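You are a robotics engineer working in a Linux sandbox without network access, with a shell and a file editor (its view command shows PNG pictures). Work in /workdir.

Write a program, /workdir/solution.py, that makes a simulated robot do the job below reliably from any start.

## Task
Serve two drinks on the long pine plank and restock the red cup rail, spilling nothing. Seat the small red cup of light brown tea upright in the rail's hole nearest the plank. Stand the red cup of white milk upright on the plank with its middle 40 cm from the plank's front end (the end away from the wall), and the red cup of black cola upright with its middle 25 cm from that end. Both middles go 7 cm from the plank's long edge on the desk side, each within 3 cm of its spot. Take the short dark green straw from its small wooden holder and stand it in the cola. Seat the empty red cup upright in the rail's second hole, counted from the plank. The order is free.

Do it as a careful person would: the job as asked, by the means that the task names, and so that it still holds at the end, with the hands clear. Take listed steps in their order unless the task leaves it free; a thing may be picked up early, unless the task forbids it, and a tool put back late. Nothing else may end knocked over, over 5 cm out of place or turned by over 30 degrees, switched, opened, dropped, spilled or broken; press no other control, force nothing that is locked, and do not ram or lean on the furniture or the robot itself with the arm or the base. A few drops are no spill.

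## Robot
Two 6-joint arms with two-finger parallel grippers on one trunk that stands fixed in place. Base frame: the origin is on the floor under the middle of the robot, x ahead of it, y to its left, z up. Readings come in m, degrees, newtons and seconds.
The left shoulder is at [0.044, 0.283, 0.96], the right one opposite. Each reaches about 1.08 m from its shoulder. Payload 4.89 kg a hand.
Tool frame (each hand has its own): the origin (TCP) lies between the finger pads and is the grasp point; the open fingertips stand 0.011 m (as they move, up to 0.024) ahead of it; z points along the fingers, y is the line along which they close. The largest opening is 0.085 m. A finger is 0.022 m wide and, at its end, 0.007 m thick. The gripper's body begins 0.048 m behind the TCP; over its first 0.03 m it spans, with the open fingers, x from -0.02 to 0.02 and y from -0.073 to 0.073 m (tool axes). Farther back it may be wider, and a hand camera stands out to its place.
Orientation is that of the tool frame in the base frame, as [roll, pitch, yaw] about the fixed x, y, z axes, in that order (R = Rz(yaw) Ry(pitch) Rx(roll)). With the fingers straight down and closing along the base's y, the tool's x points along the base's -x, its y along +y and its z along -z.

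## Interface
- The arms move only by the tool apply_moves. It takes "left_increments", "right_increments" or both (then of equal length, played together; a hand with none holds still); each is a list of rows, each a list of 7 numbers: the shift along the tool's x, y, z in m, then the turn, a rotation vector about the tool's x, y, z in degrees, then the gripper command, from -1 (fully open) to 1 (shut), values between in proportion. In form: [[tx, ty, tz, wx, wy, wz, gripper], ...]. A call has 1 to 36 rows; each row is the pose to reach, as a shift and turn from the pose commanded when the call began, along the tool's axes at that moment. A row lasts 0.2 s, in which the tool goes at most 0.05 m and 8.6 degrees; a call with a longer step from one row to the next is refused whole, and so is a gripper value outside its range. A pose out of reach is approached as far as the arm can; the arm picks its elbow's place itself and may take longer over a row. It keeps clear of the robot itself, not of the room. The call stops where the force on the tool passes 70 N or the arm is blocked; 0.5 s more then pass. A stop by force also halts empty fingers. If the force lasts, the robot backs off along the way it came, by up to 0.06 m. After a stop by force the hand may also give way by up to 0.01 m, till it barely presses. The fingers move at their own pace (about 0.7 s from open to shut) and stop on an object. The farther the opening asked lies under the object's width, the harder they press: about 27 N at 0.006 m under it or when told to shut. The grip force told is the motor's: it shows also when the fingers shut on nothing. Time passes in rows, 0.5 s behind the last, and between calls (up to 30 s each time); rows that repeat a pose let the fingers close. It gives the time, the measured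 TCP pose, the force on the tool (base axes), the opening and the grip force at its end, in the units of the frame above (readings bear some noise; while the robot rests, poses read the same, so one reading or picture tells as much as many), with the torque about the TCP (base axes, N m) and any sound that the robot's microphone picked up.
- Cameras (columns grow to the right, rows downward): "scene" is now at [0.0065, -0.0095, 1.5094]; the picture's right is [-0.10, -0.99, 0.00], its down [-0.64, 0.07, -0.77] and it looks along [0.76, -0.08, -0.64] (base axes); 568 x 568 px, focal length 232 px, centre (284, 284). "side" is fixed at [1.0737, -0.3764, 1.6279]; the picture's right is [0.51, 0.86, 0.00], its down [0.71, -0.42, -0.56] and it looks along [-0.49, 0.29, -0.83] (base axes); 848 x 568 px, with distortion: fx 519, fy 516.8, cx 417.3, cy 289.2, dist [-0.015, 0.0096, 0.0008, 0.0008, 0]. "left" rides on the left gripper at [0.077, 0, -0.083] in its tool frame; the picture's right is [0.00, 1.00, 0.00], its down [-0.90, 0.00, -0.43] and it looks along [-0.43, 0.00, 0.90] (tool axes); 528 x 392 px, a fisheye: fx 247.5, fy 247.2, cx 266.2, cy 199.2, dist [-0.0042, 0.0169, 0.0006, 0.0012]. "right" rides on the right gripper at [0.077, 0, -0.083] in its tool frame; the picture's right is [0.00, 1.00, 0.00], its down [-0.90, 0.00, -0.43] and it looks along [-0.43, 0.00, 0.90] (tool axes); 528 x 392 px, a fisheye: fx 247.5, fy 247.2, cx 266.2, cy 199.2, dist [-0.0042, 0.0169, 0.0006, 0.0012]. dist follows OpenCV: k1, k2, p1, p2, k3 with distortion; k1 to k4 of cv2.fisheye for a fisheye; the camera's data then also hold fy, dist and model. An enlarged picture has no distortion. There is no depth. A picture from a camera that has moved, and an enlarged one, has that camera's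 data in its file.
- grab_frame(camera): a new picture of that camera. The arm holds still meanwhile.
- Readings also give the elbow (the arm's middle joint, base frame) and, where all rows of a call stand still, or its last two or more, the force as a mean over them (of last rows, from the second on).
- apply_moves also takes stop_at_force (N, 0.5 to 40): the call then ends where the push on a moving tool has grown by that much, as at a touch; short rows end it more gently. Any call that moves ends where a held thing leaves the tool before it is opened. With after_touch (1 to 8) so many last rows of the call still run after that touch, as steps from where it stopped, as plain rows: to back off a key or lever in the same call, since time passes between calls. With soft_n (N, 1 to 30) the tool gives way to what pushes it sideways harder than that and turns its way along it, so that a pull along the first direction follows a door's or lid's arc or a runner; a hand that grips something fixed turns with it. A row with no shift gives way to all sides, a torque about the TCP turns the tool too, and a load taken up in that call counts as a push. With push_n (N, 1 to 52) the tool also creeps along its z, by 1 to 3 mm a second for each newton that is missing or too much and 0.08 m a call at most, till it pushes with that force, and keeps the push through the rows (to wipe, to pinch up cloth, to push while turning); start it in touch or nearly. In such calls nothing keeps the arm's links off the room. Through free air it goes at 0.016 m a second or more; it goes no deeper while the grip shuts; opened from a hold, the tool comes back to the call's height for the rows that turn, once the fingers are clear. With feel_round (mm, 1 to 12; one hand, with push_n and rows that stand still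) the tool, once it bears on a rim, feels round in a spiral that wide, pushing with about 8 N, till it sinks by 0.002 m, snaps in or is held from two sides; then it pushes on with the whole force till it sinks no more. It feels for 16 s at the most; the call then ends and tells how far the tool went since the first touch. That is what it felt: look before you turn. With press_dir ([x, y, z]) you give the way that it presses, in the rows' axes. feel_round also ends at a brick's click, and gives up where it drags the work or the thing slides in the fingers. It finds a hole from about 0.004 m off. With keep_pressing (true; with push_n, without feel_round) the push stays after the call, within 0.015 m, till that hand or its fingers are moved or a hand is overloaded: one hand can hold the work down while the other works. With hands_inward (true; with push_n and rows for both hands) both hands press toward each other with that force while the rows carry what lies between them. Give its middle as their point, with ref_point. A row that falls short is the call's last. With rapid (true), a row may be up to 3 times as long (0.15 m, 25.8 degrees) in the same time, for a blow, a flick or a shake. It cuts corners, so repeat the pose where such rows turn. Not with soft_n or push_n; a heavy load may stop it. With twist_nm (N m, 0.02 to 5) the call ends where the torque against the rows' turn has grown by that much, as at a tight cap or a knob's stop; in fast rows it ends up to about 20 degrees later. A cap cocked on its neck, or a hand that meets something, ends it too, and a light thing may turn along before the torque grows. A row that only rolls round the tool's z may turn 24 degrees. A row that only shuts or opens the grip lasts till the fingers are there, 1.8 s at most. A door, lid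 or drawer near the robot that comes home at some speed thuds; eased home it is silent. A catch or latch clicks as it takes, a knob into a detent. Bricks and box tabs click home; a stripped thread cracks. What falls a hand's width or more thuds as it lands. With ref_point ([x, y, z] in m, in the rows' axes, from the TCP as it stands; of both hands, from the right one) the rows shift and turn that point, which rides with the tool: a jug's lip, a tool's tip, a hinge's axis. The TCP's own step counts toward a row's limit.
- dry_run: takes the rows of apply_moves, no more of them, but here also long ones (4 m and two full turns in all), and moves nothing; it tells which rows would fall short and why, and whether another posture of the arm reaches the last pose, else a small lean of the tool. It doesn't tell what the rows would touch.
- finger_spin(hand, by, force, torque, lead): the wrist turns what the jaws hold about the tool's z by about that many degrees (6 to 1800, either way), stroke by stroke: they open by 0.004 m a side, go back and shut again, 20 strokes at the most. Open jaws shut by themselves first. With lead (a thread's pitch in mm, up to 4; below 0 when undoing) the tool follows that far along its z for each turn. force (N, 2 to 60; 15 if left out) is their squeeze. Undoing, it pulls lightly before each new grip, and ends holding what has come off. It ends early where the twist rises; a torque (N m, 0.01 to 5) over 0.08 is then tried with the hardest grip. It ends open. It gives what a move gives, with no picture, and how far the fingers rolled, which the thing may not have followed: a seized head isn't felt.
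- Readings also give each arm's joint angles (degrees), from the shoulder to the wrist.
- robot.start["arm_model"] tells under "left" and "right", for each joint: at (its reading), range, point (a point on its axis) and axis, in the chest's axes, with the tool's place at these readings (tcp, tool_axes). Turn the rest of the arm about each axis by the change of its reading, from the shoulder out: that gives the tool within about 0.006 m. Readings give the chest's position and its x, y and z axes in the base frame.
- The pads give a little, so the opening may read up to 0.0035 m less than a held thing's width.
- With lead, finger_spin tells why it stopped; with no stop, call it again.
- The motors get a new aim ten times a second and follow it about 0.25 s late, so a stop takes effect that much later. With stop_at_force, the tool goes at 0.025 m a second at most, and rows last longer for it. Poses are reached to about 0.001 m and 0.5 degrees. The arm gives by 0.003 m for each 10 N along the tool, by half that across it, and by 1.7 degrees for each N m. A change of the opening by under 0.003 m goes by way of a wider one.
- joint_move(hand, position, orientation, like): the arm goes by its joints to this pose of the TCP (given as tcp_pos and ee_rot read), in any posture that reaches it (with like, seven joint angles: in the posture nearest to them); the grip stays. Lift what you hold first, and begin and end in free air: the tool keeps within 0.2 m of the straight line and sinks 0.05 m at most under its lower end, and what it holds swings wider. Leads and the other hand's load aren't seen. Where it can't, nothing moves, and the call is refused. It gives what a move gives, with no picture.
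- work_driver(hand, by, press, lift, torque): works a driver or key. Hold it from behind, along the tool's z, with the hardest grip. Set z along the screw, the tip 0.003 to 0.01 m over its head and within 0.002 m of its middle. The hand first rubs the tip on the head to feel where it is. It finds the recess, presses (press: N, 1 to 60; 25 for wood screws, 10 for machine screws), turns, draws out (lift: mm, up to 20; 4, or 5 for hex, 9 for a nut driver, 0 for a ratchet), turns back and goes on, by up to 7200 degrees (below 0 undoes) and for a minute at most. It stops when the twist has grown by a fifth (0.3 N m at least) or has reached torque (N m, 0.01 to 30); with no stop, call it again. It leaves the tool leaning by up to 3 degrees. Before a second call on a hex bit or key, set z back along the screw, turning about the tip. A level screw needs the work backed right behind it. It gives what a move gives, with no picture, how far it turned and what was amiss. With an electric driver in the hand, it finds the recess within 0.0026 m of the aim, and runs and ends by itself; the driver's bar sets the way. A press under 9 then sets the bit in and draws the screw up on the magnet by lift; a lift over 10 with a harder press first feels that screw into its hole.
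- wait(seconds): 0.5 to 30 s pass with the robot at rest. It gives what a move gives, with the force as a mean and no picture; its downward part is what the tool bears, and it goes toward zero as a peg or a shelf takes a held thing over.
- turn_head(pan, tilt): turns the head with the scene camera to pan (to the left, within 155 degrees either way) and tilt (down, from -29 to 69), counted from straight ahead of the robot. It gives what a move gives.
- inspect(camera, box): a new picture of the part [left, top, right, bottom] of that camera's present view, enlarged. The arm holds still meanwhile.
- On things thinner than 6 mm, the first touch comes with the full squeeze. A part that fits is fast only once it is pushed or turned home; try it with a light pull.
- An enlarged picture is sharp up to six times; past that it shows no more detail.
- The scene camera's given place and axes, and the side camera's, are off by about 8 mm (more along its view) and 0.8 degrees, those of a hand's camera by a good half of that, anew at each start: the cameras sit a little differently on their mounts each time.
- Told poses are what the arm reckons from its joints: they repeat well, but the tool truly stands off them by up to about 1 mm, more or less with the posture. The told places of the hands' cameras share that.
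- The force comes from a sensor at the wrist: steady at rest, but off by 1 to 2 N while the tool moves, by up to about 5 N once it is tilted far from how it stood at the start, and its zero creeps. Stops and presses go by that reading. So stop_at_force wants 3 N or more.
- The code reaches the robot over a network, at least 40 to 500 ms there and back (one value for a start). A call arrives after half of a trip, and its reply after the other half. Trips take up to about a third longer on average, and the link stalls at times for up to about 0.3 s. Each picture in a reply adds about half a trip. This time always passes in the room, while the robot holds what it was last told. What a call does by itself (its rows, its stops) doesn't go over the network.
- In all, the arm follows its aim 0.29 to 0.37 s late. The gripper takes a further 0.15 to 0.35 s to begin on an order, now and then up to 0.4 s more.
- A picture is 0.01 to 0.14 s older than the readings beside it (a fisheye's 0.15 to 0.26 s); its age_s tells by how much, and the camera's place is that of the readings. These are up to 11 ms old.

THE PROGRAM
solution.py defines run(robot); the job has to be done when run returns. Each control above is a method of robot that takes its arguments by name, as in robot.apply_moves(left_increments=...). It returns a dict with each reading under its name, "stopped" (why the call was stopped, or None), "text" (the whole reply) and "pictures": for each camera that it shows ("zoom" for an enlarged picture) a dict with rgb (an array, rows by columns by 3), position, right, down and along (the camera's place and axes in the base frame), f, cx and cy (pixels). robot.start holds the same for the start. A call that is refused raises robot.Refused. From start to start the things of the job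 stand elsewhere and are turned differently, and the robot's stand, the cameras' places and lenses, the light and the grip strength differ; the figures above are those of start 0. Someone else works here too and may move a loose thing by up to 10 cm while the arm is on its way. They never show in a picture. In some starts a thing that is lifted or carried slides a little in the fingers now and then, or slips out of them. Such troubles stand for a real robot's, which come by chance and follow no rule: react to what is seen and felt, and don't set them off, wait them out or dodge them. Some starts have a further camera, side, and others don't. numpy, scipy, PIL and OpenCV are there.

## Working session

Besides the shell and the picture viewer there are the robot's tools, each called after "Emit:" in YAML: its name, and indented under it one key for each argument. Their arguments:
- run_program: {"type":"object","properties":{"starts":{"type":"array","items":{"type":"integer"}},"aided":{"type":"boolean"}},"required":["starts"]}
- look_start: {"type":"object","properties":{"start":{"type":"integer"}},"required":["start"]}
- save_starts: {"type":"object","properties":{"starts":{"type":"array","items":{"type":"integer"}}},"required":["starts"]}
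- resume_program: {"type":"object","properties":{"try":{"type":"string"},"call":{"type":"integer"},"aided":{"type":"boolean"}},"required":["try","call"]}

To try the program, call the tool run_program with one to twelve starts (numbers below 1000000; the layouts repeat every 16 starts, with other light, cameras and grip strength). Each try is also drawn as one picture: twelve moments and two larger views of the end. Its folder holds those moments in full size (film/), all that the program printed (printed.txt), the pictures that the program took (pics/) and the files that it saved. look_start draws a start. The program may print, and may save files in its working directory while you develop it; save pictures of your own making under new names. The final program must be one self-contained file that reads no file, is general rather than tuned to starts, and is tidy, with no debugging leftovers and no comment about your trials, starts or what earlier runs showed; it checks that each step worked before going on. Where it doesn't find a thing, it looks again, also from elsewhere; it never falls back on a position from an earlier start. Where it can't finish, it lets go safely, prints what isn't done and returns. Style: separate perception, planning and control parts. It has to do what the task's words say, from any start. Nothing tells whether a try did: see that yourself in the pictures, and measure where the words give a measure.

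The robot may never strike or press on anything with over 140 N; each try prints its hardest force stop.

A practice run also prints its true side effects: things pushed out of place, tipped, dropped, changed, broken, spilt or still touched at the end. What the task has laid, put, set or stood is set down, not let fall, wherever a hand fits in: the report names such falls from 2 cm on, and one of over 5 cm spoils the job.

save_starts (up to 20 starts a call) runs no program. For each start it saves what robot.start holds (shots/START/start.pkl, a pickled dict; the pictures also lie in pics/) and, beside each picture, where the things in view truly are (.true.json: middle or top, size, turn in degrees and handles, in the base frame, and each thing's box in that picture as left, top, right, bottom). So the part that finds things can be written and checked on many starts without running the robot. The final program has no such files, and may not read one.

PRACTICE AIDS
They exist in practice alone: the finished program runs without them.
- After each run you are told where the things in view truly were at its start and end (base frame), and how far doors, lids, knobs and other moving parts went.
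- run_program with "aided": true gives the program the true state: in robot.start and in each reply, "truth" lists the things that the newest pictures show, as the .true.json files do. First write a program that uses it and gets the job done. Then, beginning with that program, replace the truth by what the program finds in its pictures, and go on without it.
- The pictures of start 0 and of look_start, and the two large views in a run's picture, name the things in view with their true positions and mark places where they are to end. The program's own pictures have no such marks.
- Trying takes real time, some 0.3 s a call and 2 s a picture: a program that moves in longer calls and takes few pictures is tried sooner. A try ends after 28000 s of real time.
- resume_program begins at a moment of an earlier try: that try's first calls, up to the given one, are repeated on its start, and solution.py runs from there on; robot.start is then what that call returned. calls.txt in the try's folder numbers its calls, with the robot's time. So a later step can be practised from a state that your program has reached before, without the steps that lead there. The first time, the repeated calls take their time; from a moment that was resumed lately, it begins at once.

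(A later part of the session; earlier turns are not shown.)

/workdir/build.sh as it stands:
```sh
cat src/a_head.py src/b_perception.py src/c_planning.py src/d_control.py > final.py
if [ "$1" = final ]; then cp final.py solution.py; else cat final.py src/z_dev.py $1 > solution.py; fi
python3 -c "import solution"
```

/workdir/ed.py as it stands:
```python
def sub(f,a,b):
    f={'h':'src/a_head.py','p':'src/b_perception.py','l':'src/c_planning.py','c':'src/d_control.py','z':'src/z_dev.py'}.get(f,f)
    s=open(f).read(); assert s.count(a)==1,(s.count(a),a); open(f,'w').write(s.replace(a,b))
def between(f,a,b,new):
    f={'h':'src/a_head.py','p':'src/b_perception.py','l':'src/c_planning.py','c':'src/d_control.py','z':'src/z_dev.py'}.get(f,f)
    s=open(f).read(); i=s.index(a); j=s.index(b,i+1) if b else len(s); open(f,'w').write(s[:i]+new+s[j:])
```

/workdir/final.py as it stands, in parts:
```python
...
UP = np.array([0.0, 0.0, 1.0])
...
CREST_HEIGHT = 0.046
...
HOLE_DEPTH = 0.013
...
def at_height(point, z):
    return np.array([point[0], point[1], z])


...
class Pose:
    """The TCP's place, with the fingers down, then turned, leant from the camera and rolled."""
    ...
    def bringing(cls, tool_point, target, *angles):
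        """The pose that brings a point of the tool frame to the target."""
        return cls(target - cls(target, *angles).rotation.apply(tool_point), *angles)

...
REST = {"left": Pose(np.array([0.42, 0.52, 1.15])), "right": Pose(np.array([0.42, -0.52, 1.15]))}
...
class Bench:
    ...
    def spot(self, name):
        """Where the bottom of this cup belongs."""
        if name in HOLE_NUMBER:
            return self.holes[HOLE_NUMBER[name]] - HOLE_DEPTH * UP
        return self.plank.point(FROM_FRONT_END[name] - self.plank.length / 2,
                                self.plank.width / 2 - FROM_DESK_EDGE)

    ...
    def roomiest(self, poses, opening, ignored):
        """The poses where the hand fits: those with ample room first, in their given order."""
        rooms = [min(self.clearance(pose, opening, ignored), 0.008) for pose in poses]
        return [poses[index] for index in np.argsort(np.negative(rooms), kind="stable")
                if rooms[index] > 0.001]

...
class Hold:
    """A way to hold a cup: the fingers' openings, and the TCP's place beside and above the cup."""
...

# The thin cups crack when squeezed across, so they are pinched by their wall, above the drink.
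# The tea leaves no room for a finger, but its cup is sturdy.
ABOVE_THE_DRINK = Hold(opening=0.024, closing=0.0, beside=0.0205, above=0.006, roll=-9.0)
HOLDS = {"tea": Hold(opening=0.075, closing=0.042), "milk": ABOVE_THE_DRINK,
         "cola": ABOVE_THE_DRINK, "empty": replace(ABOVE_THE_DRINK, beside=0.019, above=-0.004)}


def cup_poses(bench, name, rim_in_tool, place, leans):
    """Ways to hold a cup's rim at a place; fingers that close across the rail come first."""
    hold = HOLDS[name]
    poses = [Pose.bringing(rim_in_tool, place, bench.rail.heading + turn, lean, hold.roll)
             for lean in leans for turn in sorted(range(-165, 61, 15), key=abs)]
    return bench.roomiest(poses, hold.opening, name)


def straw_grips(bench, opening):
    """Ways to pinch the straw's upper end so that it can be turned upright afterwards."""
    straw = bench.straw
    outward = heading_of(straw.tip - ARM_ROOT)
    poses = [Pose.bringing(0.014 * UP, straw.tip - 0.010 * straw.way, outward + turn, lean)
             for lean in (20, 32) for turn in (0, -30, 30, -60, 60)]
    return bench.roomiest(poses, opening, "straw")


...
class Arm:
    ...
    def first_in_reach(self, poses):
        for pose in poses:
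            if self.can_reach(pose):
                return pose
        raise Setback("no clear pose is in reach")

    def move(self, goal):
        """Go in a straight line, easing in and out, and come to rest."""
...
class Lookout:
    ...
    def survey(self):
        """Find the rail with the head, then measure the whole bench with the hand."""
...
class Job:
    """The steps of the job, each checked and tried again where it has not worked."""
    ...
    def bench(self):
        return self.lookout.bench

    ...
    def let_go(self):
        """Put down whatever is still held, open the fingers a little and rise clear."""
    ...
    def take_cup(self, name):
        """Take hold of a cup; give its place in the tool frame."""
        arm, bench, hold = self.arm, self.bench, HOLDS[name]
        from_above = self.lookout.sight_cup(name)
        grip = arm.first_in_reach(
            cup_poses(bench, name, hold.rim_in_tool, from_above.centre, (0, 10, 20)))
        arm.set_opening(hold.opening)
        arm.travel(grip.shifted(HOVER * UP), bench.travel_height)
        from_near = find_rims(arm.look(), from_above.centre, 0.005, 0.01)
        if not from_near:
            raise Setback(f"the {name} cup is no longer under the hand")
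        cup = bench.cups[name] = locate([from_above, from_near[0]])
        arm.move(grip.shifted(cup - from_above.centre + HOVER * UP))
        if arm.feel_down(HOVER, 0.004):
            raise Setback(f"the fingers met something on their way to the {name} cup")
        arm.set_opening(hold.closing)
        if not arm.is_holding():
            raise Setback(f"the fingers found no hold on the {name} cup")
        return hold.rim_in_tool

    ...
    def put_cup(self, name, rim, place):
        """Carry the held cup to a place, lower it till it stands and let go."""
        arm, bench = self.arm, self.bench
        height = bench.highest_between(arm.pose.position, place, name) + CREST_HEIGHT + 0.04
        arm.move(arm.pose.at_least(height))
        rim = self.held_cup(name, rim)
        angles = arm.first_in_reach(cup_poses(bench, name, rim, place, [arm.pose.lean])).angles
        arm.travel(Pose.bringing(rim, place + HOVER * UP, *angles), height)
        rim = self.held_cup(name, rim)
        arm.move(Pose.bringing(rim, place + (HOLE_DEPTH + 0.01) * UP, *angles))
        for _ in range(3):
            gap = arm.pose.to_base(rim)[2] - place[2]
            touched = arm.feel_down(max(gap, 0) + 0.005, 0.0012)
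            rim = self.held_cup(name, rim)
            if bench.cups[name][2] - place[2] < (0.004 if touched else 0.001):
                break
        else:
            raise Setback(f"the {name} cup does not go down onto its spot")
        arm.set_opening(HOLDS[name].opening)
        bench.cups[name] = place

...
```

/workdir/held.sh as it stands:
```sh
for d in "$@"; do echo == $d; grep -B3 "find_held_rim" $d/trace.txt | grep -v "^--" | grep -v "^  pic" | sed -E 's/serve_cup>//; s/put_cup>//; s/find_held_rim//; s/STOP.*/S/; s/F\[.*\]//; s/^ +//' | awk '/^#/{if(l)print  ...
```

Emit:
run_program:
  starts: [1,5,10,103,107,110]
  aided: true

```text
start 1: the program ran to its end; ended at 398 s after 282 calls; force stops 0; side effects: none; picture: runs/017_start1/film.png
truly, at the start (base frame, m): blue-marked cup middle [0.649, -0.148, 0.832], turned 139.0 degrees; fourth cup rail hole top [0.567, -0.065, 0.775], turned -90.0 degrees; cup middle [0.569, 0.028, 0.799], turned 10.0 degrees; serving plank top [0.8, -0.18, 0.808], turned -90.0 degrees; cup middle [0.563, 0.116, 0.799], turned -40.0 degrees; short stirring straw middle [0.671, 0.225, 0.791], turned -50.0 degrees; cup middle [0.754, 0.077, 0.774], turned -37.0 degrees; third cup rail hole top [0.569, 0.028, 0.775], turned -90.0 degrees; straw holder middle [0.668, 0.229, 0.764], turned -50.0 degrees; barrel connector middle [0.892, 0.298, 0.755], turned -115.0 degrees; usb connector middle [0.888, 0.253, 0.755], turned -74.0 degrees
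truly, at the end (base frame, m): blue-marked cup middle [0.567, -0.066, 0.799], turned 140.0 degrees; fourth cup rail hole top [0.567, -0.065, 0.775], turned -90.0 degrees; cup middle [0.9, -0.181, 0.832], turned 11.0 degrees; serving plank top [0.8, -0.18, 0.808], turned -90.0 degrees; cup middle [0.749, -0.181, 0.832], turned -40.0 degrees; short stirring straw middle [0.745, -0.188, 0.843], turned -30.0 degrees; cup middle [0.568, 0.027, 0.799], turned -34.0 degrees; third cup rail hole top [0.569, 0.028, 0.775], turned -90.0 degrees; tripod head knob middle [1.073, -0.332, 0.803], turned to 0.0 degrees (shut 0.0, open 270.0); measuring spoon middle [1.144, -0.119, 0.859], turned 86.0 degrees; spoon rest middle [1.142, -0.171, 0.834], turned -107.0 degrees; tripod head middle [1.085, -0.374, 0.815], turned -94.0 degrees; tripod head plate middle [1.096, -0.395, 0.833], turned to 0.0 degrees (shut 0.0, open 180.0)
truly, parts that move: tripod head knob turns from 0 (shut) to 270 (open) degrees: 0 at the start, 0 to 0 on the way, 0 at the end; tripod head plate turns from 0 (shut) to 180 (open) degrees: 0 at the start, 0 to 0 on the way, 0 at the end; hole punch lever turns from 0 (shut) to 20 (open) degrees: -0 at the start, -0 to -0 on the way, -0 at the end
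Setback: no clear pose is in reach.
All done.

start 5: the program ran to its end; ended at 433 s after 247 calls; force stops 0; side effects: none; picture: runs/017_start5/film.png
truly, at the start (base frame, m): blue-marked cup middle [0.603, -0.192, 0.832], turned 4.0 degrees; fourth cup rail hole top [0.517, -0.115, 0.775], turned -90.0 degrees; cup middle [0.519, -0.022, 0.799], turned 10.0 degrees; serving plank top [0.75, -0.23, 0.808], turned -90.0 degrees; cup middle [0.513, 0.066, 0.799], turned -40.0 degrees; short stirring straw middle [0.621, 0.175, 0.791], turned -50.0 degrees; cup middle [0.73, 0.02, 0.774], turned -90.0 degrees; third cup rail hole top [0.519, -0.022, 0.775], turned -90.0 degrees; straw holder middle [0.618, 0.179, 0.764], turned -50.0 degrees; usb connector middle [0.838, 0.203, 0.755], turned -74.0 degrees; barrel connector middle [0.842, 0.248, 0.755], turned -115.0 degrees
truly, at the end (base frame, m): blue-marked cup middle [0.516, -0.116, 0.799], turned 5.0 degrees; fourth cup rail hole top [0.517, -0.115, 0.775], turned -90.0 degrees; cup middle [0.849, -0.23, 0.832], turned 11.0 degrees; serving plank top [0.75, -0.23, 0.808], turned -90.0 degrees; cup middle [0.701, -0.229, 0.832], turned -39.0 degrees; short stirring straw middle [0.701, -0.229, 0.847], turned -51.0 degrees; cup middle [0.518, -0.022, 0.799], turned -90.0 degrees; third cup rail hole top [0.519, -0.022, 0.775], turned -90.0 degrees; tripod head knob middle [1.023, -0.382, 0.803], turned to 0.0 degrees (shut 0.0, open 270.0); measuring spoon middle [1.094, -0.169, 0.859], turned 86.0 degrees; spoon rest middle [1.092, -0.221, 0.834], turned -107.0 degrees; tripod head middle [1.035, -0.424, 0.815], turned -94.0 degrees; tripod head plate middle [1.046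, -0.445, 0.833], turned to 0.0 degrees (shut 0.0, open 180.0)
truly, parts that move: tripod head knob turns from 0 (shut) to 270 (open) degrees: 0 at the start, 0 to 0 on the way, 0 at the end; tripod head plate turns from 0 (shut) to 180 (open) degrees: 0 at the start, 0 to 0 on the way, 0 at the end
All done.

start 10: the program ran to its end; ended at 344 s after 228 calls; force stops 0; side effects: none; picture: runs/017_start10/film.png
truly, at the start (base frame, m): blue-marked cup middle [0.603, -0.131, 0.832], turned 95.0 degrees; fourth cup rail hole top [0.517, -0.065, 0.775], turned -90.0 degrees; cup middle [0.519, 0.028, 0.799], turned 10.0 degrees; serving plank top [0.75, -0.18, 0.808], turned -90.0 degrees; cup middle [0.513, 0.116, 0.799], turned -40.0 degrees; short stirring straw middle [0.621, 0.225, 0.791], turned -50.0 degrees; cup middle [0.752, 0.062, 0.774], turned 93.0 degrees; third cup rail hole top [0.519, 0.028, 0.775], turned -90.0 degrees; straw holder middle [0.618, 0.229, 0.764], turned -50.0 degrees
truly, at the end (base frame, m): blue-marked cup middle [0.517, -0.066, 0.799], turned 93.0 degrees; fourth cup rail hole top [0.517, -0.065, 0.775], turned -90.0 degrees; cup middle [0.849, -0.18, 0.832], turned 11.0 degrees; serving plank top [0.75, -0.18, 0.808], turned -90.0 degrees; cup middle [0.7, -0.18, 0.832], turned -40.0 degrees; short stirring straw middle [0.708, -0.179, 0.843], turned -52.0 degrees; cup middle [0.517, 0.028, 0.799], turned 92.0 degrees; third cup rail hole top [0.519, 0.028, 0.775], turned -90.0 degrees; tripod head knob middle [1.023, -0.332, 0.803], turned to 0.0 degrees (shut 0.0, open 270.0); measuring spoon middle [1.094, -0.119, 0.859], turned 86.0 degrees; spoon rest middle [1.092, -0.171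, 0.834], turned -107.0 degrees; tripod head middle [1.035, -0.374, 0.815], turned -94.0 degrees; tripod head plate middle [1.046, -0.395, 0.833], turned to 0.0 degrees (shut 0.0, open 180.0)
truly, parts that move: tripod head knob turns from 0 (shut) to 270 (open) degrees: 0 at the start, 0 to 0 on the way, 0 at the end; tripod head plate turns from 0 (shut) to 180 (open) degrees: 0 at the start, 0 to 0 on the way, 0 at the end
All done.

start 103: the program ran to its end; ended at 358 s after 239 calls; force stops 0; side effects: none; picture: runs/017_start103/film.png
truly, at the start (base frame, m): blue-marked cup middle [0.653, -0.19, 0.832], turned -112.0 degrees; fourth cup rail hole top [0.567, -0.115, 0.775], turned -90.0 degrees; cup middle [0.569, -0.022, 0.799], turned 10.0 degrees; serving plank top [0.8, -0.23, 0.808], turned -90.0 degrees; cup middle [0.563, 0.066, 0.799], turned -40.0 degrees; short stirring straw middle [0.671, 0.175, 0.791], turned -50.0 degrees; cup middle [0.731, 0.019, 0.774], turned -23.0 degrees; third cup rail hole top [0.569, -0.022, 0.775], turned -90.0 degrees; straw holder middle [0.668, 0.179, 0.764], turned -50.0 degrees
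truly, at the end (base frame, m): blue-marked cup middle [0.567, -0.116, 0.799], turned -113.0 degrees; fourth cup rail hole top [0.567, -0.115, 0.775], turned -90.0 degrees; cup middle [0.899, -0.23, 0.832], turned 12.0 degrees; serving plank top [0.8, -0.23, 0.808], turned -90.0 degrees; cup middle [0.751, -0.231, 0.832], turned -41.0 degrees; short stirring straw middle [0.75, -0.229, 0.847], turned -49.0 degrees; cup middle [0.567, -0.022, 0.799], turned -21.0 degrees; third cup rail hole top [0.569, -0.022, 0.775], turned -90.0 degrees; tripod head knob middle [1.073, -0.382, 0.803], turned to 0.0 degrees (shut 0.0, open 270.0); measuring spoon middle [1.144, -0.169, 0.859], turned 86.0 degrees; spoon rest middle [1.142, -0.221, 0.834], turned -107.0 degrees; tripod head middle [1.085, -0.424, 0.815], turned -94.0 degrees; tripod head plate middle [1.096, -0.445, 0.833], turned to 0.0 degrees (shut 0.0, open 180.0)
truly, parts that move: tripod head knob turns from 0 (shut) to 270 (open) degrees: 0 at the start, 0 to 0 on the way, 0 at the end; tripod head plate turns from 0 (shut) to 180 (open) degrees: 0 at the start, 0 to 0 on the way, 0 at the end; binder cover turns from 0 (shut) to 175 (open) degrees: -0 at the start, -0 to -0 on the way, -0 at the end
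All done.

start 107: the program ran to its end; ended at 451 s after 273 calls; force stops 0; side effects: none; picture: runs/017_start107/film.png
truly, at the start (base frame, m): blue-marked cup middle [0.552, -0.151, 0.832], turned 0.0 degrees; fourth cup rail hole top [0.467, -0.065, 0.775], turned -90.0 degrees; cup middle [0.469, 0.028, 0.799], turned 10.0 degrees; serving plank top [0.7, -0.18, 0.808], turned -90.0 degrees; cup middle [0.463, 0.116, 0.799], turned -40.0 degrees; short stirring straw middle [0.571, 0.225, 0.791], turned -50.0 degrees; cup middle [0.626, 0.055, 0.774], turned 26.0 degrees; third cup rail hole top [0.469, 0.028, 0.775], turned -90.0 degrees; straw holder middle [0.568, 0.229, 0.764], turned -50.0 degrees; usb connector middle [0.788, 0.253, 0.755], turned -74.0 degrees; barrel connector middle [0.792, 0.298, 0.755], turned -115.0 degrees
truly, at the end (base frame, m): blue-marked cup middle [0.467, -0.066, 0.799], turned 0.0 degrees; fourth cup rail hole top [0.467, -0.065, 0.775], turned -90.0 degrees; cup middle [0.8, -0.18, 0.832], turned 11.0 degrees; serving plank top [0.7, -0.18, 0.808], turned -90.0 degrees; cup middle [0.648, -0.181, 0.832], turned -39.0 degrees; short stirring straw middle [0.647, -0.181, 0.847], turned -56.0 degrees; cup middle [0.467, 0.028, 0.799], turned 25.0 degrees; third cup rail hole top [0.469, 0.028, 0.775], turned -90.0 degrees; tripod head knob middle [0.973, -0.332, 0.803], turned to 0.0 degrees (shut 0.0, open 270.0); measuring spoon middle [1.044, -0.119, 0.859], turned 86.0 degrees; spoon rest middle [1.042, -0.171, 0.834], turned -107.0 degrees; tripod head middle [0.985, -0.374, 0.815], turned -94.0 degrees; tripod head plate middle [0.996, -0.395, 0.833], turned to 0.0 degrees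 (shut 0.0, open 180.0)
truly, parts that move: tripod head knob turns from 0 (shut) to 270 (open) degrees: 0 at the start, 0 to 0 on the way, 0 at the end; tripod head plate turns from 0 (shut) to 180 (open) degrees: 0 at the start, 0 to 0 on the way, 0 at the end
Setback: the cola cup does not go down onto its spot.
All done.

start 110: the program ran to its end; ended at 379 s after 237 calls; force stops 0; side effects: none; picture: runs/017_start110/film.png
truly, at the start (base frame, m): blue-marked cup middle [0.581, -0.221, 0.832], turned -115.0 degrees; fourth cup rail hole top [0.517, -0.065, 0.775], turned -90.0 degrees; cup middle [0.519, 0.028, 0.799], turned 10.0 degrees; serving plank top [0.75, -0.18, 0.808], turned -90.0 degrees; cup middle [0.513, 0.116, 0.799], turned -40.0 degrees; short stirring straw middle [0.621, 0.225, 0.791], turned -50.0 degrees; cup middle [0.716, 0.062, 0.774], turned -23.0 degrees; third cup rail hole top [0.519, 0.028, 0.775], turned -90.0 degrees; straw holder middle [0.618, 0.229, 0.764], turned -50.0 degrees; usb connector middle [0.838, 0.253, 0.755], turned -74.0 degrees; barrel connector middle [0.842, 0.298, 0.755], turned -115.0 degrees
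truly, at the end (base frame, m): blue-marked cup middle [0.517, -0.066, 0.799], turned -116.0 degrees; fourth cup rail hole top [0.517, -0.065, 0.775], turned -90.0 degrees; cup middle [0.849, -0.182, 0.832], turned 11.0 degrees; serving plank top [0.75, -0.18, 0.808], turned -90.0 degrees; cup middle [0.701, -0.181, 0.832], turned -40.0 degrees; short stirring straw middle [0.701, -0.18, 0.847], turned -54.0 degrees; cup middle [0.518, 0.026, 0.799], turned -22.0 degrees; third cup rail hole top [0.519, 0.028, 0.775], turned -90.0 degrees; tripod head knob middle [1.023, -0.332, 0.803], turned to 0.0 degrees (shut 0.0, open 270.0); measuring spoon middle [1.094, -0.119, 0.859], turned 86.0 degrees; spoon rest middle [1.092, -0.171, 0.834], turned -107.0 degrees; tripod head middle [1.035, -0.374, 0.815], turned -94.0 degrees; tripod head plate middle [1.046, -0.395, 0.833], turned to 0.0 degrees (shut 0.0, open 180.0)
truly, parts that move: tripod head knob turns from 0 (shut) to 270 (open) degrees: 0 at the start, 0 to 0 on the way, 0 at the end; tripod head plate turns from 0 (shut) to 180 (open) degrees: 0 at the start, 0 to 0 on the way, 0 at the end
All done.
```

```bash
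cd /workdir && sh held.sh runs/017_start{1,5,10,103,107,110} | sed -E 's/ [0-9]+s / /; s/\([0-9.]+ -?[0-9.]+ ([0-9.]+)\) w/\1 w/' ; grep -B6 -A3 Setback runs/017_start1/trace.txt | cut -c1-170
```

```text
== runs/017_start1
#75 move 891.8 w45.1 f14.5    true (-0.1 0.8 -0.8) tilt 0 (0.0 0.8 -1.0) (0.0 0.8 -1.0)
#79 move 861.4 w45.1 f14.6    true (0.5 0.7 -0.4) tilt 0 (0.0 0.0 0.5) (0.0 0.0 -0.5)
#82 feel_down 821.3 w45.1 f14.3  S true (-0.3 0.3 -0.3) tilt 0 (-0.8 0.8 -1.0) (-0.7 0.8 -1.5)
#106 move 909.8 w8.3 f34.6    true (20.5 0.8 -5.8) tilt 2 (-0.8 -0.8 1.0) (19.7 -0.8 -5.0)
#110 move 897.2 w8.3 f35.3    true (20.3 -0.1 -6.2) tilt 2 (-0.8 -0.8 0.0) (19.7 -0.8 -5.0)
#113 feel_down 860.1 w8.3 f34.6  S true (20.3 0.4 -6.1) tilt 2 (0.0 0.0 -1.0) (20.5 -0.0 -6.0)
#139 move 892.1 w8.3 f34.9    true (20.5 0.4 -5.1) tilt 2 (0.0 0.0 0.0) (20.5 -0.1 -6.0)
#143 move 898.4 w8.3 f34.3    true (20.3 0.4 -5.4) tilt 2 (-0.8 -0.8 1.0) (19.7 -0.6 -5.0)
#146 feel_down 859.8 w8.3 f34.3  S true (20.2 0.2 -5.8) tilt 2 (-0.8 -0.8 0.0) (19.7 -0.6 -5.0)
#174 move 872.5 w8.0 f34.7    true (18.4 0.2 5.5) tilt 2 (-0.8 -1.5 2.0) (18.2 -1.5 6.0) true (18.4 0.2 5.5) tilt 2 (0.0 -0.8 1.0) (19.0 -0.7 5.0)
#180 move 829.3 w8.0 f35.0    true (18.0 0.1 5.7) tilt 2 (0.0 -0.8 0.0) (19.0 -0.7 5.0)
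#183 feel_down 791.1 w8.0 f34.5  S true (18.1 0.2 4.9) tilt 2 (0.0 0.0 -0.5) (19.0 0.0 4.5)
#209 move 873.2 w8.3 f34.9    true (18.6 -0.1 4.8) tilt 3 (0.8 0.0 -1.0) (19.8 -0.1 2.9)
#213 move 857.4 w8.3 f34.7    true (18.2 0.0 4.6) tilt 2 (0.0 -0.8 1.5) (19.0 -0.7 4.5)
#216 feel_down 816.5 w8.3 f34.5  S true (19.0 0.3 4.5) tilt 2 (0.0 0.0 -1.0) (19.0 0.1 3.5)
== runs/017_start5
#74 move 892.4 w46.0 f14.5    true (-0.1 -1.3 -1.4) tilt 0 (0.0 -0.8 -0.5) (0.0 -0.8 -0.5)
#78 move 860.3 w46.0 f14.4    true (0.0 -1.4 -1.3) tilt 0 (-0.8 0.0 -1.0) (-0.8 0.0 -1.5)
#81 feel_down 822.1 w46.0 f14.2  S true (0.1 -1.5 -1.1) tilt 0 (-0.8 0.0 0.0) (-0.7 0.0 -1.5)
#105 move 912.8 w8.4 f28.1    true (19.9 0.0 -7.8) tilt 2 (0.0 0.0 0.5) (20.5 -0.1 -5.5)
#110 move 897.5 w8.4 f27.5    true (19.4 -0.2 -7.5) tilt 3 (0.0 0.0 -0.5) (20.5 -0.1 -6.1)
#113 feel_down 862.1 w8.4 f27.9  S true (19.6 0.1 -8.1) tilt 3 (0.0 0.0 0.5) (20.5 -0.1 -5.5)
#115 feel_down 862.1 w8.4 f27.2  S true (20.6 0.1 -8.1) tilt 3 (0.0 0.0 0.0) (20.5 -0.1 -5.5)
#117 feel_down 861.9 w8.4 f28.0  S true (19.9 -0.2 -7.9) tilt 3 (0.0 0.0 0.0) (20.5 -0.1 -5.5)
#141 move 892.1 w8.4 f27.9    true (20.1 -0.7 -7.1) tilt 2 (0.0 0.0 0.0) (20.5 -0.1 -6.0)
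#144 move 898.8 w8.4 f28.3    true (20.1 -0.8 -6.8) tilt 2 (0.0 0.0 0.0) (20.5 -0.1 -6.0)
#148 feel_down 861.4 w8.4 f28.1  S true (20.2 -0.4 -7.4) tilt 2 (0.0 0.0 0.0) (20.5 -0.0 -5.9)
#174 move 873.0 w8.0 f28.2    true (18.7 0.2 3.0) tilt 2 (0.8 0.0 -1.0) (19.7 -0.1 3.0)
#178 move 857.3 w8.0 f28.0    true (18.0 -0.6 3.7) tilt 2 (1.5 1.5 -1.5) (20.5 1.4 1.5)
#181 feel_down 818.2 w8.0 f27.9  S true (18.6 0.1 2.8) tilt 2 (1.5 1.5 0.5) (20.5 1.5 2.0)
== runs/017_start10
#72 move 892.3 w45.9 f10.3    true (0.9 -0.2 -0.3) tilt 0 (-0.8 -0.8 0.5) (-0.8 -0.8 0.5)
#76 move 860.2 w45.9 f9.8    true (1.4 -0.3 -0.2) tilt 0 (-0.8 -0.8 -0.5) (-0.8 -0.8 0.0)
#79 feel_down 821.0 w45.9 f10.4  S true (1.0 -0.5 0.0) tilt 0 (-0.8 0.0 -0.5) (-0.8 0.0 -0.5)
#100 move 910.3 w8.5 f28.0    true (20.4 0.6 -5.3) tilt 2 (-0.8 -0.8 1.5) (19.7 -0.7 -4.5)
#104 move 897.3 w8.5 f27.7    true (21.1 0.1 -6.3) tilt 2 (-0.8 -0.8 0.0) (19.7 -0.7 -4.5)
#107 feel_down 860.2 w8.5 f27.3  S true (20.9 0.0 -6.2) tilt 2 (-0.8 -0.8 0.0) (19.8 -0.7 -4.5)
#129 move 892.4 w8.5 f28.0    true (20.4 0.3 -6.4) tilt 2 (1.5 0.8 -2.5) (22.0 0.8 -8.6)
#132 move 900.6 w8.5 f28.1    true (21.8 -0.2 -6.6) tilt 2 (-0.8 -0.8 3.5) (19.8 -0.8 -4.9)
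#135 feel_down 860.6 w8.5 f27.0  S true (21.7 -0.3 -6.6) tilt 2 (-0.8 -0.8 0.0) (19.8 -0.8 -4.9)
#161 move 872.9 w8.5 f27.5    true (19.3 0.3 5.1) tilt 2 (0.8 0.0 -0.5) (19.8 -0.0 3.5)
#165 move 857.0 w8.5 f27.9    true (18.8 0.7 5.0) tilt 2 (0.8 0.0 0.5) (19.8 -0.0 4.0)
#168 feel_down 816.0 w8.5 f27.7  S true (19.5 0.0 5.0) tilt 2 (0.0 0.0 0.5) (19.0 -0.0 4.5)
== runs/017_start103
#72 move 892.7 w45.5 f13.4    true (-0.4 -0.4 -1.7) tilt 1 (-0.8 0.0 -1.0) (-0.8 0.0 -1.0)
#76 move 861.6 w45.5 f13.7    true (-0.4 -0.4 -1.6) tilt 1 (-0.8 0.0 -0.5) (-0.7 0.0 -1.5)
#79 feel_down 822.7 w45.5 f13.3  S true (-0.7 -0.7 -1.7) tilt 1 (-0.8 0.0 0.5) (-0.8 -0.0 -1.0)
#100 move 912.2 w8.5 f31.7    true (20.1 -0.3 -7.2) tilt 2 (-0.8 -0.8 1.5) (19.7 -0.8 -4.5)
#104 move 897.5 w8.5 f32.4    true (19.2 -0.3 -2.5) tilt 3 (-0.8 0.8 3.5) (19.8 0.7 -0.9)
#107 feel_down 856.7 w8.5 f31.3  S true (19.0 -0.7 -2.7) tilt 3 (-0.8 0.8 0.0) (19.8 0.7 -0.9)
#132 move 892.9 w8.5 f31.4    true (20.6 0.1 -6.9) tilt 2 (0.8 0.8 -1.5) (21.2 0.7 -7.5)
#135 move 899.8 w8.5 f31.7    true (20.4 -0.2 -6.8) tilt 2 (0.0 0.0 2.0) (20.5 -0.1 -5.5)
#138 feel_down 861.2 w8.5 f32.3  S true (20.1 -0.2 -7.2) tilt 2 (-0.8 -0.8 1.0) (19.8 -0.8 -4.5)
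#164 move 873.6 w8.5 f31.8    true (18.8 0.1 2.4) tilt 2 (0.8 0.0 0.0) (19.8 0.0 4.0)
#168 move 856.7 w8.5 f31.8    true (18.8 0.0 2.3) tilt 2 (0.0 0.0 0.0) (19.0 0.0 4.0)
#171 feel_down 818.5 w8.5 f32.2  S true (18.3 0.1 2.5) tilt 2 (0.0 0.0 0.0) (19.0 0.0 4.0)
== runs/017_start107
#72 move 892.8 w46.4 f14.8    true (-0.3 -1.5 -1.8) tilt 0 (0.0 -0.8 0.0) (0.0 -0.8 0.0)
#76 move 862.5 w46.4 f14.7    true (0.0 -1.8 -2.5) tilt 0 (-1.5 0.0 -1.0) (-1.5 0.0 -1.0)
#79 feel_down 822.6 w46.4 f14.5  S true (-0.1 -1.5 -1.6) tilt 0 (-0.7 0.0 -0.5) (-0.8 0.0 -1.5)
#100 move 912.2 w8.3 f28.0    true (20.3 -1.0 -6.2) tilt 2 (-0.7 -0.8 2.5) (19.7 -0.7 -3.5)
#104 move 896.0 w8.3 f28.3    true (20.5 -0.6 -7.0) tilt 2 (0.0 0.0 -1.0) (20.5 -0.1 -4.4)
#107 feel_down 861.2 w8.3 f28.1  S true (20.0 -0.8 -7.2) tilt 2 (0.0 0.0 0.0) (20.5 -0.1 -4.4)
#129 move 892.6 w8.3 f27.9    true (21.2 -1.4 -8.6) tilt 1 (0.0 0.0 0.0) (20.5 0.0 -5.9)
#132 move 898.3 w8.3 f28.3    true (20.6 -0.8 -8.3) tilt 1 (0.0 -0.8 1.0) (20.5 -0.8 -4.9)
#135 feel_down 862.1 w8.3 f27.6  S true (20.3 -1.0 -8.1) tilt 1 (0.0 -0.8 0.0) (20.5 -0.8 -4.9)
#137 feel_down 862.0 w8.3 f27.5  S true (20.3 -1.1 -8.0) tilt 1 (0.0 -0.8 0.0) (20.5 -0.8 -4.9)
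#139 feel_down 862.3 w8.3 f27.8  S true (20.1 -1.0 -8.3) tilt 2 (0.0 -0.8 0.0) (20.5 -0.8 -5.0)
#142 move 893.2 w8.3 f27.6    true (19.9 -0.8 -8.2) tilt 2 (0.0 -0.8 1.0) (20.5 -0.8 -5.0)
#147 move 867.5 w8.3 f27.5    true (21.1 -1.5 -8.5) tilt 2 (0.0 0.0 -1.0) (20.5 -0.0 -6.0)
#150 feel_down 828.9 w8.3 f28.3  S true (20.8 -1.1 -7.9) tilt 1 (0.7 0.0 -1.0) (21.3 -0.0 -6.9)
#170 move 893.0 w8.3 f27.3    true (20.3 -1.2 -8.0) tilt 2 (0.0 -0.8 0.0) (20.5 -0.8 -5.9)
#173 move 899.0 w8.0 f28.3    true (18.3 -1.1 2.0) tilt 2 (-0.8 0.0 9.5) (19.8 -0.0 3.6)
#176 feel_down 852.2 w8.0 f27.6  S true (17.9 -0.5 1.8) tilt 2 (0.0 0.8 -1.5) (20.5 0.7 2.1)
#203 move 875.4 w9.0 f27.7    true (19.5 -1.2 0.6) tilt 2 (0.0 -0.8 0.5) (19.0 -0.7 4.5)
#208 move 857.2 w9.0 f27.6    true (19.0 -0.9 0.8) tilt 3 (1.5 0.0 -3.0) (20.5 -0.0 1.5)
#211 feel_down 820.2 w9.0 f27.7  S true (18.8 -1.0 0.8) tilt 3 (0.7 0.0 1.0) (19.8 -0.0 2.5)
== runs/017_start110
#72 move 892.9 w45.6 f9.7    true (0.0 0.2 -1.9) tilt 0 (0.0 0.0 -1.0) (0.0 0.0 -1.0)
#76 move 862.4 w45.6 f9.0    true (0.4 0.0 -1.4) tilt 1 (0.0 -0.8 1.0) (0.0 -0.7 0.0)
#79 feel_down 822.8 w45.6 f10.2  S true (0.0 -0.2 -1.8) tilt 1 (-0.8 0.0 -1.0) (-0.7 0.0 -1.0)
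#100 move 911.5 w8.4 f22.3    true (20.4 -0.1 -7.5) tilt 2 (1.5 0.8 -2.5) (22.0 0.7 -8.5)
#104 move 901.2 w8.4 f21.8    true (18.9 -0.8 -3.2) tilt 3 (-0.8 0.0 6.5) (19.7 -0.0 -2.0)
#107 feel_down 857.7 w8.4 f21.6  S true (19.6 -0.7 -3.7) tilt 3 (-0.8 0.0 0.0) (19.7 -0.0 -2.0)
#131 move 893.2 w8.4 f21.9    true (20.7 -0.1 -7.2) tilt 1 (0.8 0.0 -1.0) (21.3 -0.0 -6.9)
#134 move 900.2 w8.4 f21.3    true (20.2 0.2 -7.2) tilt 1 (-0.8 -0.8 1.5) (19.8 -0.8 -5.4)
#137 feel_down 861.6 w8.4 f21.6  S true (20.7 0.4 -7.6) tilt 2 (-0.8 -1.5 0.5) (19.8 -1.5 -4.9)
#165 move 875.1 w8.7 f22.1    true (18.4 0.4 2.9) tilt 2 (0.8 -0.8 0.0) (19.7 -0.6 4.0)
#169 move 858.3 w8.7 f22.1    true (18.4 -0.3 2.7) tilt 2 (0.0 -0.8 0.5) (19.0 -0.6 4.5)
#172 feel_down 818.3 w8.7 f22.2  S true (18.4 0.5 2.7) tilt 2 (0.8 0.8 -2.0) (19.7 0.9 2.5)
#182 250s serve_cup>put_cup>move (735.7 76.8 812.6) w8.0 f35.1 F[0.5, 0.1, 0.0]  
#183 255s serve_cup>put_cup>feel_down (735.9 76.8 791.1) w8.0 f34.5 F[0.0, -0.5, 0.6] STOP stopped in row 21 (right hand): the force on the tool changed by as mu 
  pic42 serve_cup>put_cup>held_cup
    true (18.1 0.2 4.9) tilt 2
    find_held_rim (0.0 0.0 -0.5) (19.0 0.0 4.5)
#185 256s serve_cup>put_cup>set_opening (736.0 76.7 791.1) w24.0 f0.1 F[0.0, -0.5, 0.2]  
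Setback: no clear pose is in reach.
#186 258s let_go>set_opening (735.1 76.4 791.1) w48.0 f0.2 F[0.6, -0.3, 0.4]  
#187 261s let_go>move (735.3 76.7 925.3) w48.0 f0.2 F[-0.1, 0.0, -0.1]  
#189 264s serve_cup>sight_spot>move (568.8 85.0 926.0) w48.0 f0.0 F[0.6, -0.7, 0.6]  
```

```bash
cd /workdir && cat > e4.py <<'EOF'
from ed import *
between('l','# The thin cups crack','def straw_grips','''# The thin cups crack when squeezed across, so they are pinched by their wall, above the drink.
# The tea leaves no room for a finger, but its cup is sturdy.
BY_THE_WALL = Hold(opening=0.024, closing=0.0, beside=0.0203, above=0.0055, roll=-9.0)
ACROSS_THE_RIM = Hold(opening=0.075, closing=0.042)
HOLDS = {"tea": ACROSS_THE_RIM, "milk": BY_THE_WALL, "cola": BY_THE_WALL, "empty": BY_THE_WALL}


def cup_poses(bench, name, place, leans):
    """Ways to hold a cup at a place; fingers that close across the rail come first."""
    hold = HOLDS[name]
    poses = [Pose.bringing(hold.rim_in_tool, place, bench.rail.heading + turn, lean, hold.roll)
             for lean in leans for turn in sorted(range(-165, 61, 15), key=abs)]
    return bench.roomiest(poses, hold.opening, name)


''')
sub('c','''        grip = arm.first_in_reach(
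            cup_poses(bench, name, hold.rim_in_tool, from_above.centre, (0, 10, 20)))
''','''        grip = arm.first_in_reach(cup_poses(bench, name, from_above.centre, (0, 10, 20)))
''')
sub('c','cup_poses(bench, name, rim, place, [arm.pose.lean])','cup_poses(bench, name, place, [arm.pose.lean])')
sub('c','(0.004 if touched else 0.001)','(0.007 if touched else 0.001)')
EOF
python3 e4.py && cat > exp4.py <<'EOF'

def _run(robot):
    job=Job(robot); arm=job.arm
    job.idle_arm.move(REST['left']); job.lookout.survey(); bench=job.bench
    home=dict(bench.cups)
    for n,z in (('tea',bench.plank.middle[2]),('milk',bench.rail.middle[2]-HOLE_DEPTH),('cola',bench.rail.middle[2]-HOLE_DEPTH),('empty',bench.desk_height)): home[n]=at_height(home[n],z+CREST_HEIGHT)
    for name in ('milk','empty','cola'):
        for k in range(9):
            try:
                rim=job.take_cup(name)
                job.put_cup(name,rim,home[name] if k%2 else bench.spot(name)+CREST_HEIGHT*UP)
            except Setback as e:
                print(name,k,e); job.let_go()
                if 'under the hand' not in str(e): break
EOF
sh build.sh exp4.py; cat > sl.py <<'EOF'
import sys,re,numpy as np
for d in sys.argv[1:]:
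    print('==',d); k=0; prev=None
    for l in open(d+'/trace.txt'):
        if 'take_cup>feel_down' in l: k+=1; prev=None
        if l.startswith('#'): last=l
        m=re.match(r'\s+true \((.*)\) tilt (\d+)',l)
        if m:
            v=np.array(list(map(float,m[1].split()))); ref=prev if prev is not None else np.array([20.3,0,-6.5])
            if np.linalg.norm(v-ref)>3 or int(m[2])>4: print(k,last.split()[0],last.split()[2].split('>')[-1],ref,'->',v,'tilt',m[2],re.search(r'w[\d.]+ f[\d.]+',last)[0])
            prev=v
    print('carries',k)
EOF
```

```text
(no output)
```

Emit:
run_program:
  starts: [1,5,103,107,110]
  aided: true

```text
start 1: the program ran to its end; ended at 949 s after 605 calls; force stops 0; side effects: none; picture: runs/018_start1/film.png
truly, at the start (base frame, m): blue-marked cup middle [0.649, -0.148, 0.832], turned 139.0 degrees; fourth cup rail hole top [0.567, -0.065, 0.775], turned -90.0 degrees; cup middle [0.569, 0.028, 0.799], turned 10.0 degrees; serving plank top [0.8, -0.18, 0.808], turned -90.0 degrees; cup middle [0.563, 0.116, 0.799], turned -40.0 degrees; short stirring straw middle [0.671, 0.225, 0.791], turned -50.0 degrees; cup middle [0.754, 0.077, 0.774], turned -37.0 degrees; third cup rail hole top [0.569, 0.028, 0.775], turned -90.0 degrees; straw holder middle [0.668, 0.229, 0.764], turned -50.0 degrees; barrel connector middle [0.892, 0.298, 0.755], turned -115.0 degrees; usb connector middle [0.888, 0.253, 0.755], turned -74.0 degrees
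truly, at the end (base frame, m): blue-marked cup middle [0.649, -0.148, 0.832], turned 139.0 degrees; fourth cup rail hole top [0.567, -0.065, 0.775], turned -90.0 degrees; cup middle [0.898, -0.181, 0.832], turned 13.0 degrees; serving plank top [0.8, -0.18, 0.808], turned -90.0 degrees; cup middle [0.747, -0.18, 0.832], turned -37.0 degrees; short stirring straw middle [0.671, 0.225, 0.791], turned -50.0 degrees; cup middle [0.833, 0.241, 0.77], turned -26.0 degrees; third cup rail hole top [0.569, 0.028, 0.775], turned -90.0 degrees; tripod head knob middle [1.073, -0.332, 0.803], turned to 0.0 degrees (shut 0.0, open 270.0); tripod head middle [1.085, -0.374, 0.815], turned -94.0 degrees; spoon rest middle [1.142, -0.171, 0.834], turned -107.0 degrees; measuring spoon middle [1.144, -0.119, 0.859], turned 86.0 degrees; tripod head plate middle [1.096, -0.395, 0.833], turned to 0.0 degrees (shut 0.0, open 180.0); straw holder middle [0.668, 0.229, 0.764], turned -50.0 degrees
truly, parts that move: tripod head knob turns from 0 (shut) to 270 (open) degrees: 0 at the start, 0 to 0 on the way, 0 at the end; tripod head plate turns from 0 (shut) to 180 (open) degrees: 0 at the start, 0 to 0 on the way, 0 at the end
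empty 2 the empty cup is no longer under the hand
#392 595s _run>put_cup>move (733.7 77.2 872.9) w0.0 f27.8 F[0.0, -1.1, 0.0] STOP stopped in row 1 (right hand): the held thing left the tool; the comm
empty 5 a move was stopped: stopped in row 1 (right hand): the held thing left the tool; the commanded pose is now the measured one

start 5: the program ran to its end; ended at 650 s after 345 calls; force stops 0; side effects: none; picture: runs/018_start5/film.png
truly, at the start (base frame, m): blue-marked cup middle [0.603, -0.192, 0.832], turned 4.0 degrees; fourth cup rail hole top [0.517, -0.115, 0.775], turned -90.0 degrees; cup middle [0.519, -0.022, 0.799], turned 10.0 degrees; serving plank top [0.75, -0.23, 0.808], turned -90.0 degrees; cup middle [0.513, 0.066, 0.799], turned -40.0 degrees; short stirring straw middle [0.621, 0.175, 0.791], turned -50.0 degrees; cup middle [0.73, 0.02, 0.774], turned -90.0 degrees; third cup rail hole top [0.519, -0.022, 0.775], turned -90.0 degrees; straw holder middle [0.618, 0.179, 0.764], turned -50.0 degrees; usb connector middle [0.838, 0.203, 0.755], turned -74.0 degrees; barrel connector middle [0.842, 0.248, 0.755], turned -115.0 degrees
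truly, at the end (base frame, m): blue-marked cup middle [0.603, -0.192, 0.832], turned 4.0 degrees; fourth cup rail hole top [0.517, -0.115, 0.775], turned -90.0 degrees; cup middle [0.522, -0.026, 0.803], turned 12.0 degrees; serving plank top [0.75, -0.23, 0.808], turned -90.0 degrees; cup middle [0.511, 0.066, 0.799], turned -38.0 degrees; short stirring straw middle [0.621, 0.175, 0.791], turned -50.0 degrees; cup middle [0.729, 0.021, 0.774], turned -88.0 degrees; third cup rail hole top [0.519, -0.022, 0.775], turned -90.0 degrees; straw holder middle [0.618, 0.179, 0.764], turned -50.0 degrees; usb connector middle [0.838, 0.203, 0.755], turned -74.0 degrees; barrel connector middle [0.842, 0.248, 0.755], turned -115.0 degrees
truly, parts that move: tripod head knob turns from 0 (shut) to 270 (open) degrees: 0 at the start, 0 to 0 on the way, 0 at the end; tripod head plate turns from 0 (shut) to 180 (open) degrees: 0 at the start, 0 to 0 on the way, 0 at the end
milk 7 the milk cup does not go down onto its spot
empty 0 no clear pose is in reach
cola 3 the cola cup does not go down onto its spot

start 103: the program ran to its end; ended at 418 s after 258 calls; force stops 0; side effects: none; picture: runs/018_start103/film.png
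truly, at the start (base frame, m): blue-marked cup middle [0.653, -0.19, 0.832], turned -112.0 degrees; fourth cup rail hole top [0.567, -0.115, 0.775], turned -90.0 degrees; cup middle [0.569, -0.022, 0.799], turned 10.0 degrees; serving plank top [0.8, -0.23, 0.808], turned -90.0 degrees; cup middle [0.563, 0.066, 0.799], turned -40.0 degrees; short stirring straw middle [0.671, 0.175, 0.791], turned -50.0 degrees; cup middle [0.731, 0.019, 0.774], turned -23.0 degrees; third cup rail hole top [0.569, -0.022, 0.775], turned -90.0 degrees; straw holder middle [0.668, 0.179, 0.764], turned -50.0 degrees
truly, at the end (base frame, m): blue-marked cup middle [0.653, -0.19, 0.832], turned -112.0 degrees; fourth cup rail hole top [0.567, -0.115, 0.775], turned -90.0 degrees; cup middle [0.568, -0.024, 0.799], turned 40.0 degrees; serving plank top [0.8, -0.23, 0.808], turned -90.0 degrees; cup middle [0.563, 0.068, 0.799], turned -37.0 degrees; short stirring straw middle [0.671, 0.175, 0.791], turned -50.0 degrees; cup middle [0.729, 0.02, 0.774], turned -21.0 degrees; third cup rail hole top [0.569, -0.022, 0.775], turned -90.0 degrees; straw holder middle [0.668, 0.179, 0.764], turned -50.0 degrees; usb connector middle [0.888, 0.203, 0.755], turned -74.0 degrees; barrel connector middle [0.892, 0.248, 0.755], turned -115.0 degrees
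truly, parts that move: tripod head knob turns from 0 (shut) to 270 (open) degrees: 0 at the start, 0 to 0 on the way, 0 at the end; tripod head plate turns from 0 (shut) to 180 (open) degrees: 0 at the start, 0 to 0 on the way, 0 at the end; binder cover turns from 0 (shut) to 175 (open) degrees: -0 at the start, -0 to -0 on the way, -0 at the end
milk 1 the milk cup does not go down onto its spot
empty 0 no clear pose is in reach
cola 5 the cola cup does not go down onto its spot

start 107: the program ran to its end; ended at 893 s after 520 calls; force stops 0; side effects: none; picture: runs/018_start107/film.png
truly, at the start (base frame, m): blue-marked cup middle [0.552, -0.151, 0.832], turned 0.0 degrees; fourth cup rail hole top [0.467, -0.065, 0.775], turned -90.0 degrees; cup middle [0.469, 0.028, 0.799], turned 10.0 degrees; serving plank top [0.7, -0.18, 0.808], turned -90.0 degrees; cup middle [0.463, 0.116, 0.799], turned -40.0 degrees; short stirring straw middle [0.571, 0.225, 0.791], turned -50.0 degrees; cup middle [0.626, 0.055, 0.774], turned 26.0 degrees; third cup rail hole top [0.469, 0.028, 0.775], turned -90.0 degrees; straw holder middle [0.568, 0.229, 0.764], turned -50.0 degrees; usb connector middle [0.788, 0.253, 0.755], turned -74.0 degrees; barrel connector middle [0.792, 0.298, 0.755], turned -115.0 degrees
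truly, at the end (base frame, m): blue-marked cup middle [0.552, -0.151, 0.832], turned 0.0 degrees; fourth cup rail hole top [0.467, -0.065, 0.775], turned -90.0 degrees; cup middle [0.8, -0.181, 0.832], turned 14.0 degrees; serving plank top [0.7, -0.18, 0.808], turned -90.0 degrees; cup middle [0.462, 0.114, 0.799], turned -37.0 degrees; short stirring straw middle [0.571, 0.225, 0.791], turned -50.0 degrees; cup middle [0.468, 0.029, 0.799], turned 42.0 degrees; third cup rail hole top [0.469, 0.028, 0.775], turned -90.0 degrees; straw holder middle [0.568, 0.229, 0.764], turned -50.0 degrees; usb connector middle [0.788, 0.253, 0.755], turned -74.0 degrees; barrel connector middle [0.792, 0.298, 0.755], turned -115.0 degrees
truly, parts that move: tripod head knob turns from 0 (shut) to 270 (open) degrees: 0 at the start, 0 to 0 on the way, 0 at the end; tripod head plate turns from 0 (shut) to 180 (open) degrees: 0 at the start, 0 to 0 on the way, 0 at the end
empty 0 the empty cup is no longer under the hand
cola 1 the cola cup does not go down onto its spot

start 110: the program ran to its end; ended at 495 s after 278 calls; force stops 0; side effects: spilled 4 ml or g; something was spilt; picture: runs/018_start110/film.png
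truly, at the start (base frame, m): blue-marked cup middle [0.581, -0.221, 0.832], turned -115.0 degrees; fourth cup rail hole top [0.517, -0.065, 0.775], turned -90.0 degrees; cup middle [0.519, 0.028, 0.799], turned 10.0 degrees; serving plank top [0.75, -0.18, 0.808], turned -90.0 degrees; cup middle [0.513, 0.116, 0.799], turned -40.0 degrees; short stirring straw middle [0.621, 0.225, 0.791], turned -50.0 degrees; cup middle [0.716, 0.062, 0.774], turned -23.0 degrees; third cup rail hole top [0.519, 0.028, 0.775], turned -90.0 degrees; straw holder middle [0.618, 0.229, 0.764], turned -50.0 degrees; usb connector middle [0.838, 0.253, 0.755], turned -74.0 degrees; barrel connector middle [0.842, 0.298, 0.755], turned -115.0 degrees
truly, at the end (base frame, m): blue-marked cup middle [0.581, -0.221, 0.832], turned -115.0 degrees; fourth cup rail hole top [0.517, -0.065, 0.775], turned -90.0 degrees; cup middle [0.84, -0.181, 0.832], turned 12.0 degrees; serving plank top [0.75, -0.18, 0.808], turned -90.0 degrees; cup middle [0.512, 0.116, 0.799], turned 44.0 degrees; short stirring straw middle [0.621, 0.225, 0.791], turned -50.0 degrees; cup middle [0.714, 0.062, 0.774], turned -22.0 degrees; third cup rail hole top [0.519, 0.028, 0.775], turned -90.0 degrees; straw holder middle [0.618, 0.229, 0.764], turned -50.0 degrees; usb connector middle [0.838, 0.253, 0.755], turned -74.0 degrees; barrel connector middle [0.842, 0.298, 0.755], turned -115.0 degrees
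truly, parts that move: tripod head knob turns from 0 (shut) to 270 (open) degrees: 0 at the start, 0 to 0 on the way, 0 at the end; tripod head plate turns from 0 (shut) to 180 (open) degrees: 0 at the start, 0 to 0 on the way, 0 at the end
milk 4 the milk cup is no longer seen in the hand
empty 0 no clear pose is in reach
#277 494s _run>put_cup>move (491.2 116.1 933.3) w0.0 f18.2 F[0.4, -1.4, 0.1] STOP stopped in row 9 (right hand): the held thing left the tool; the com
cola 4 a move was stopped: stopped in row 9 (right hand): the held thing left the tool; the commanded pose is now the measured one
```

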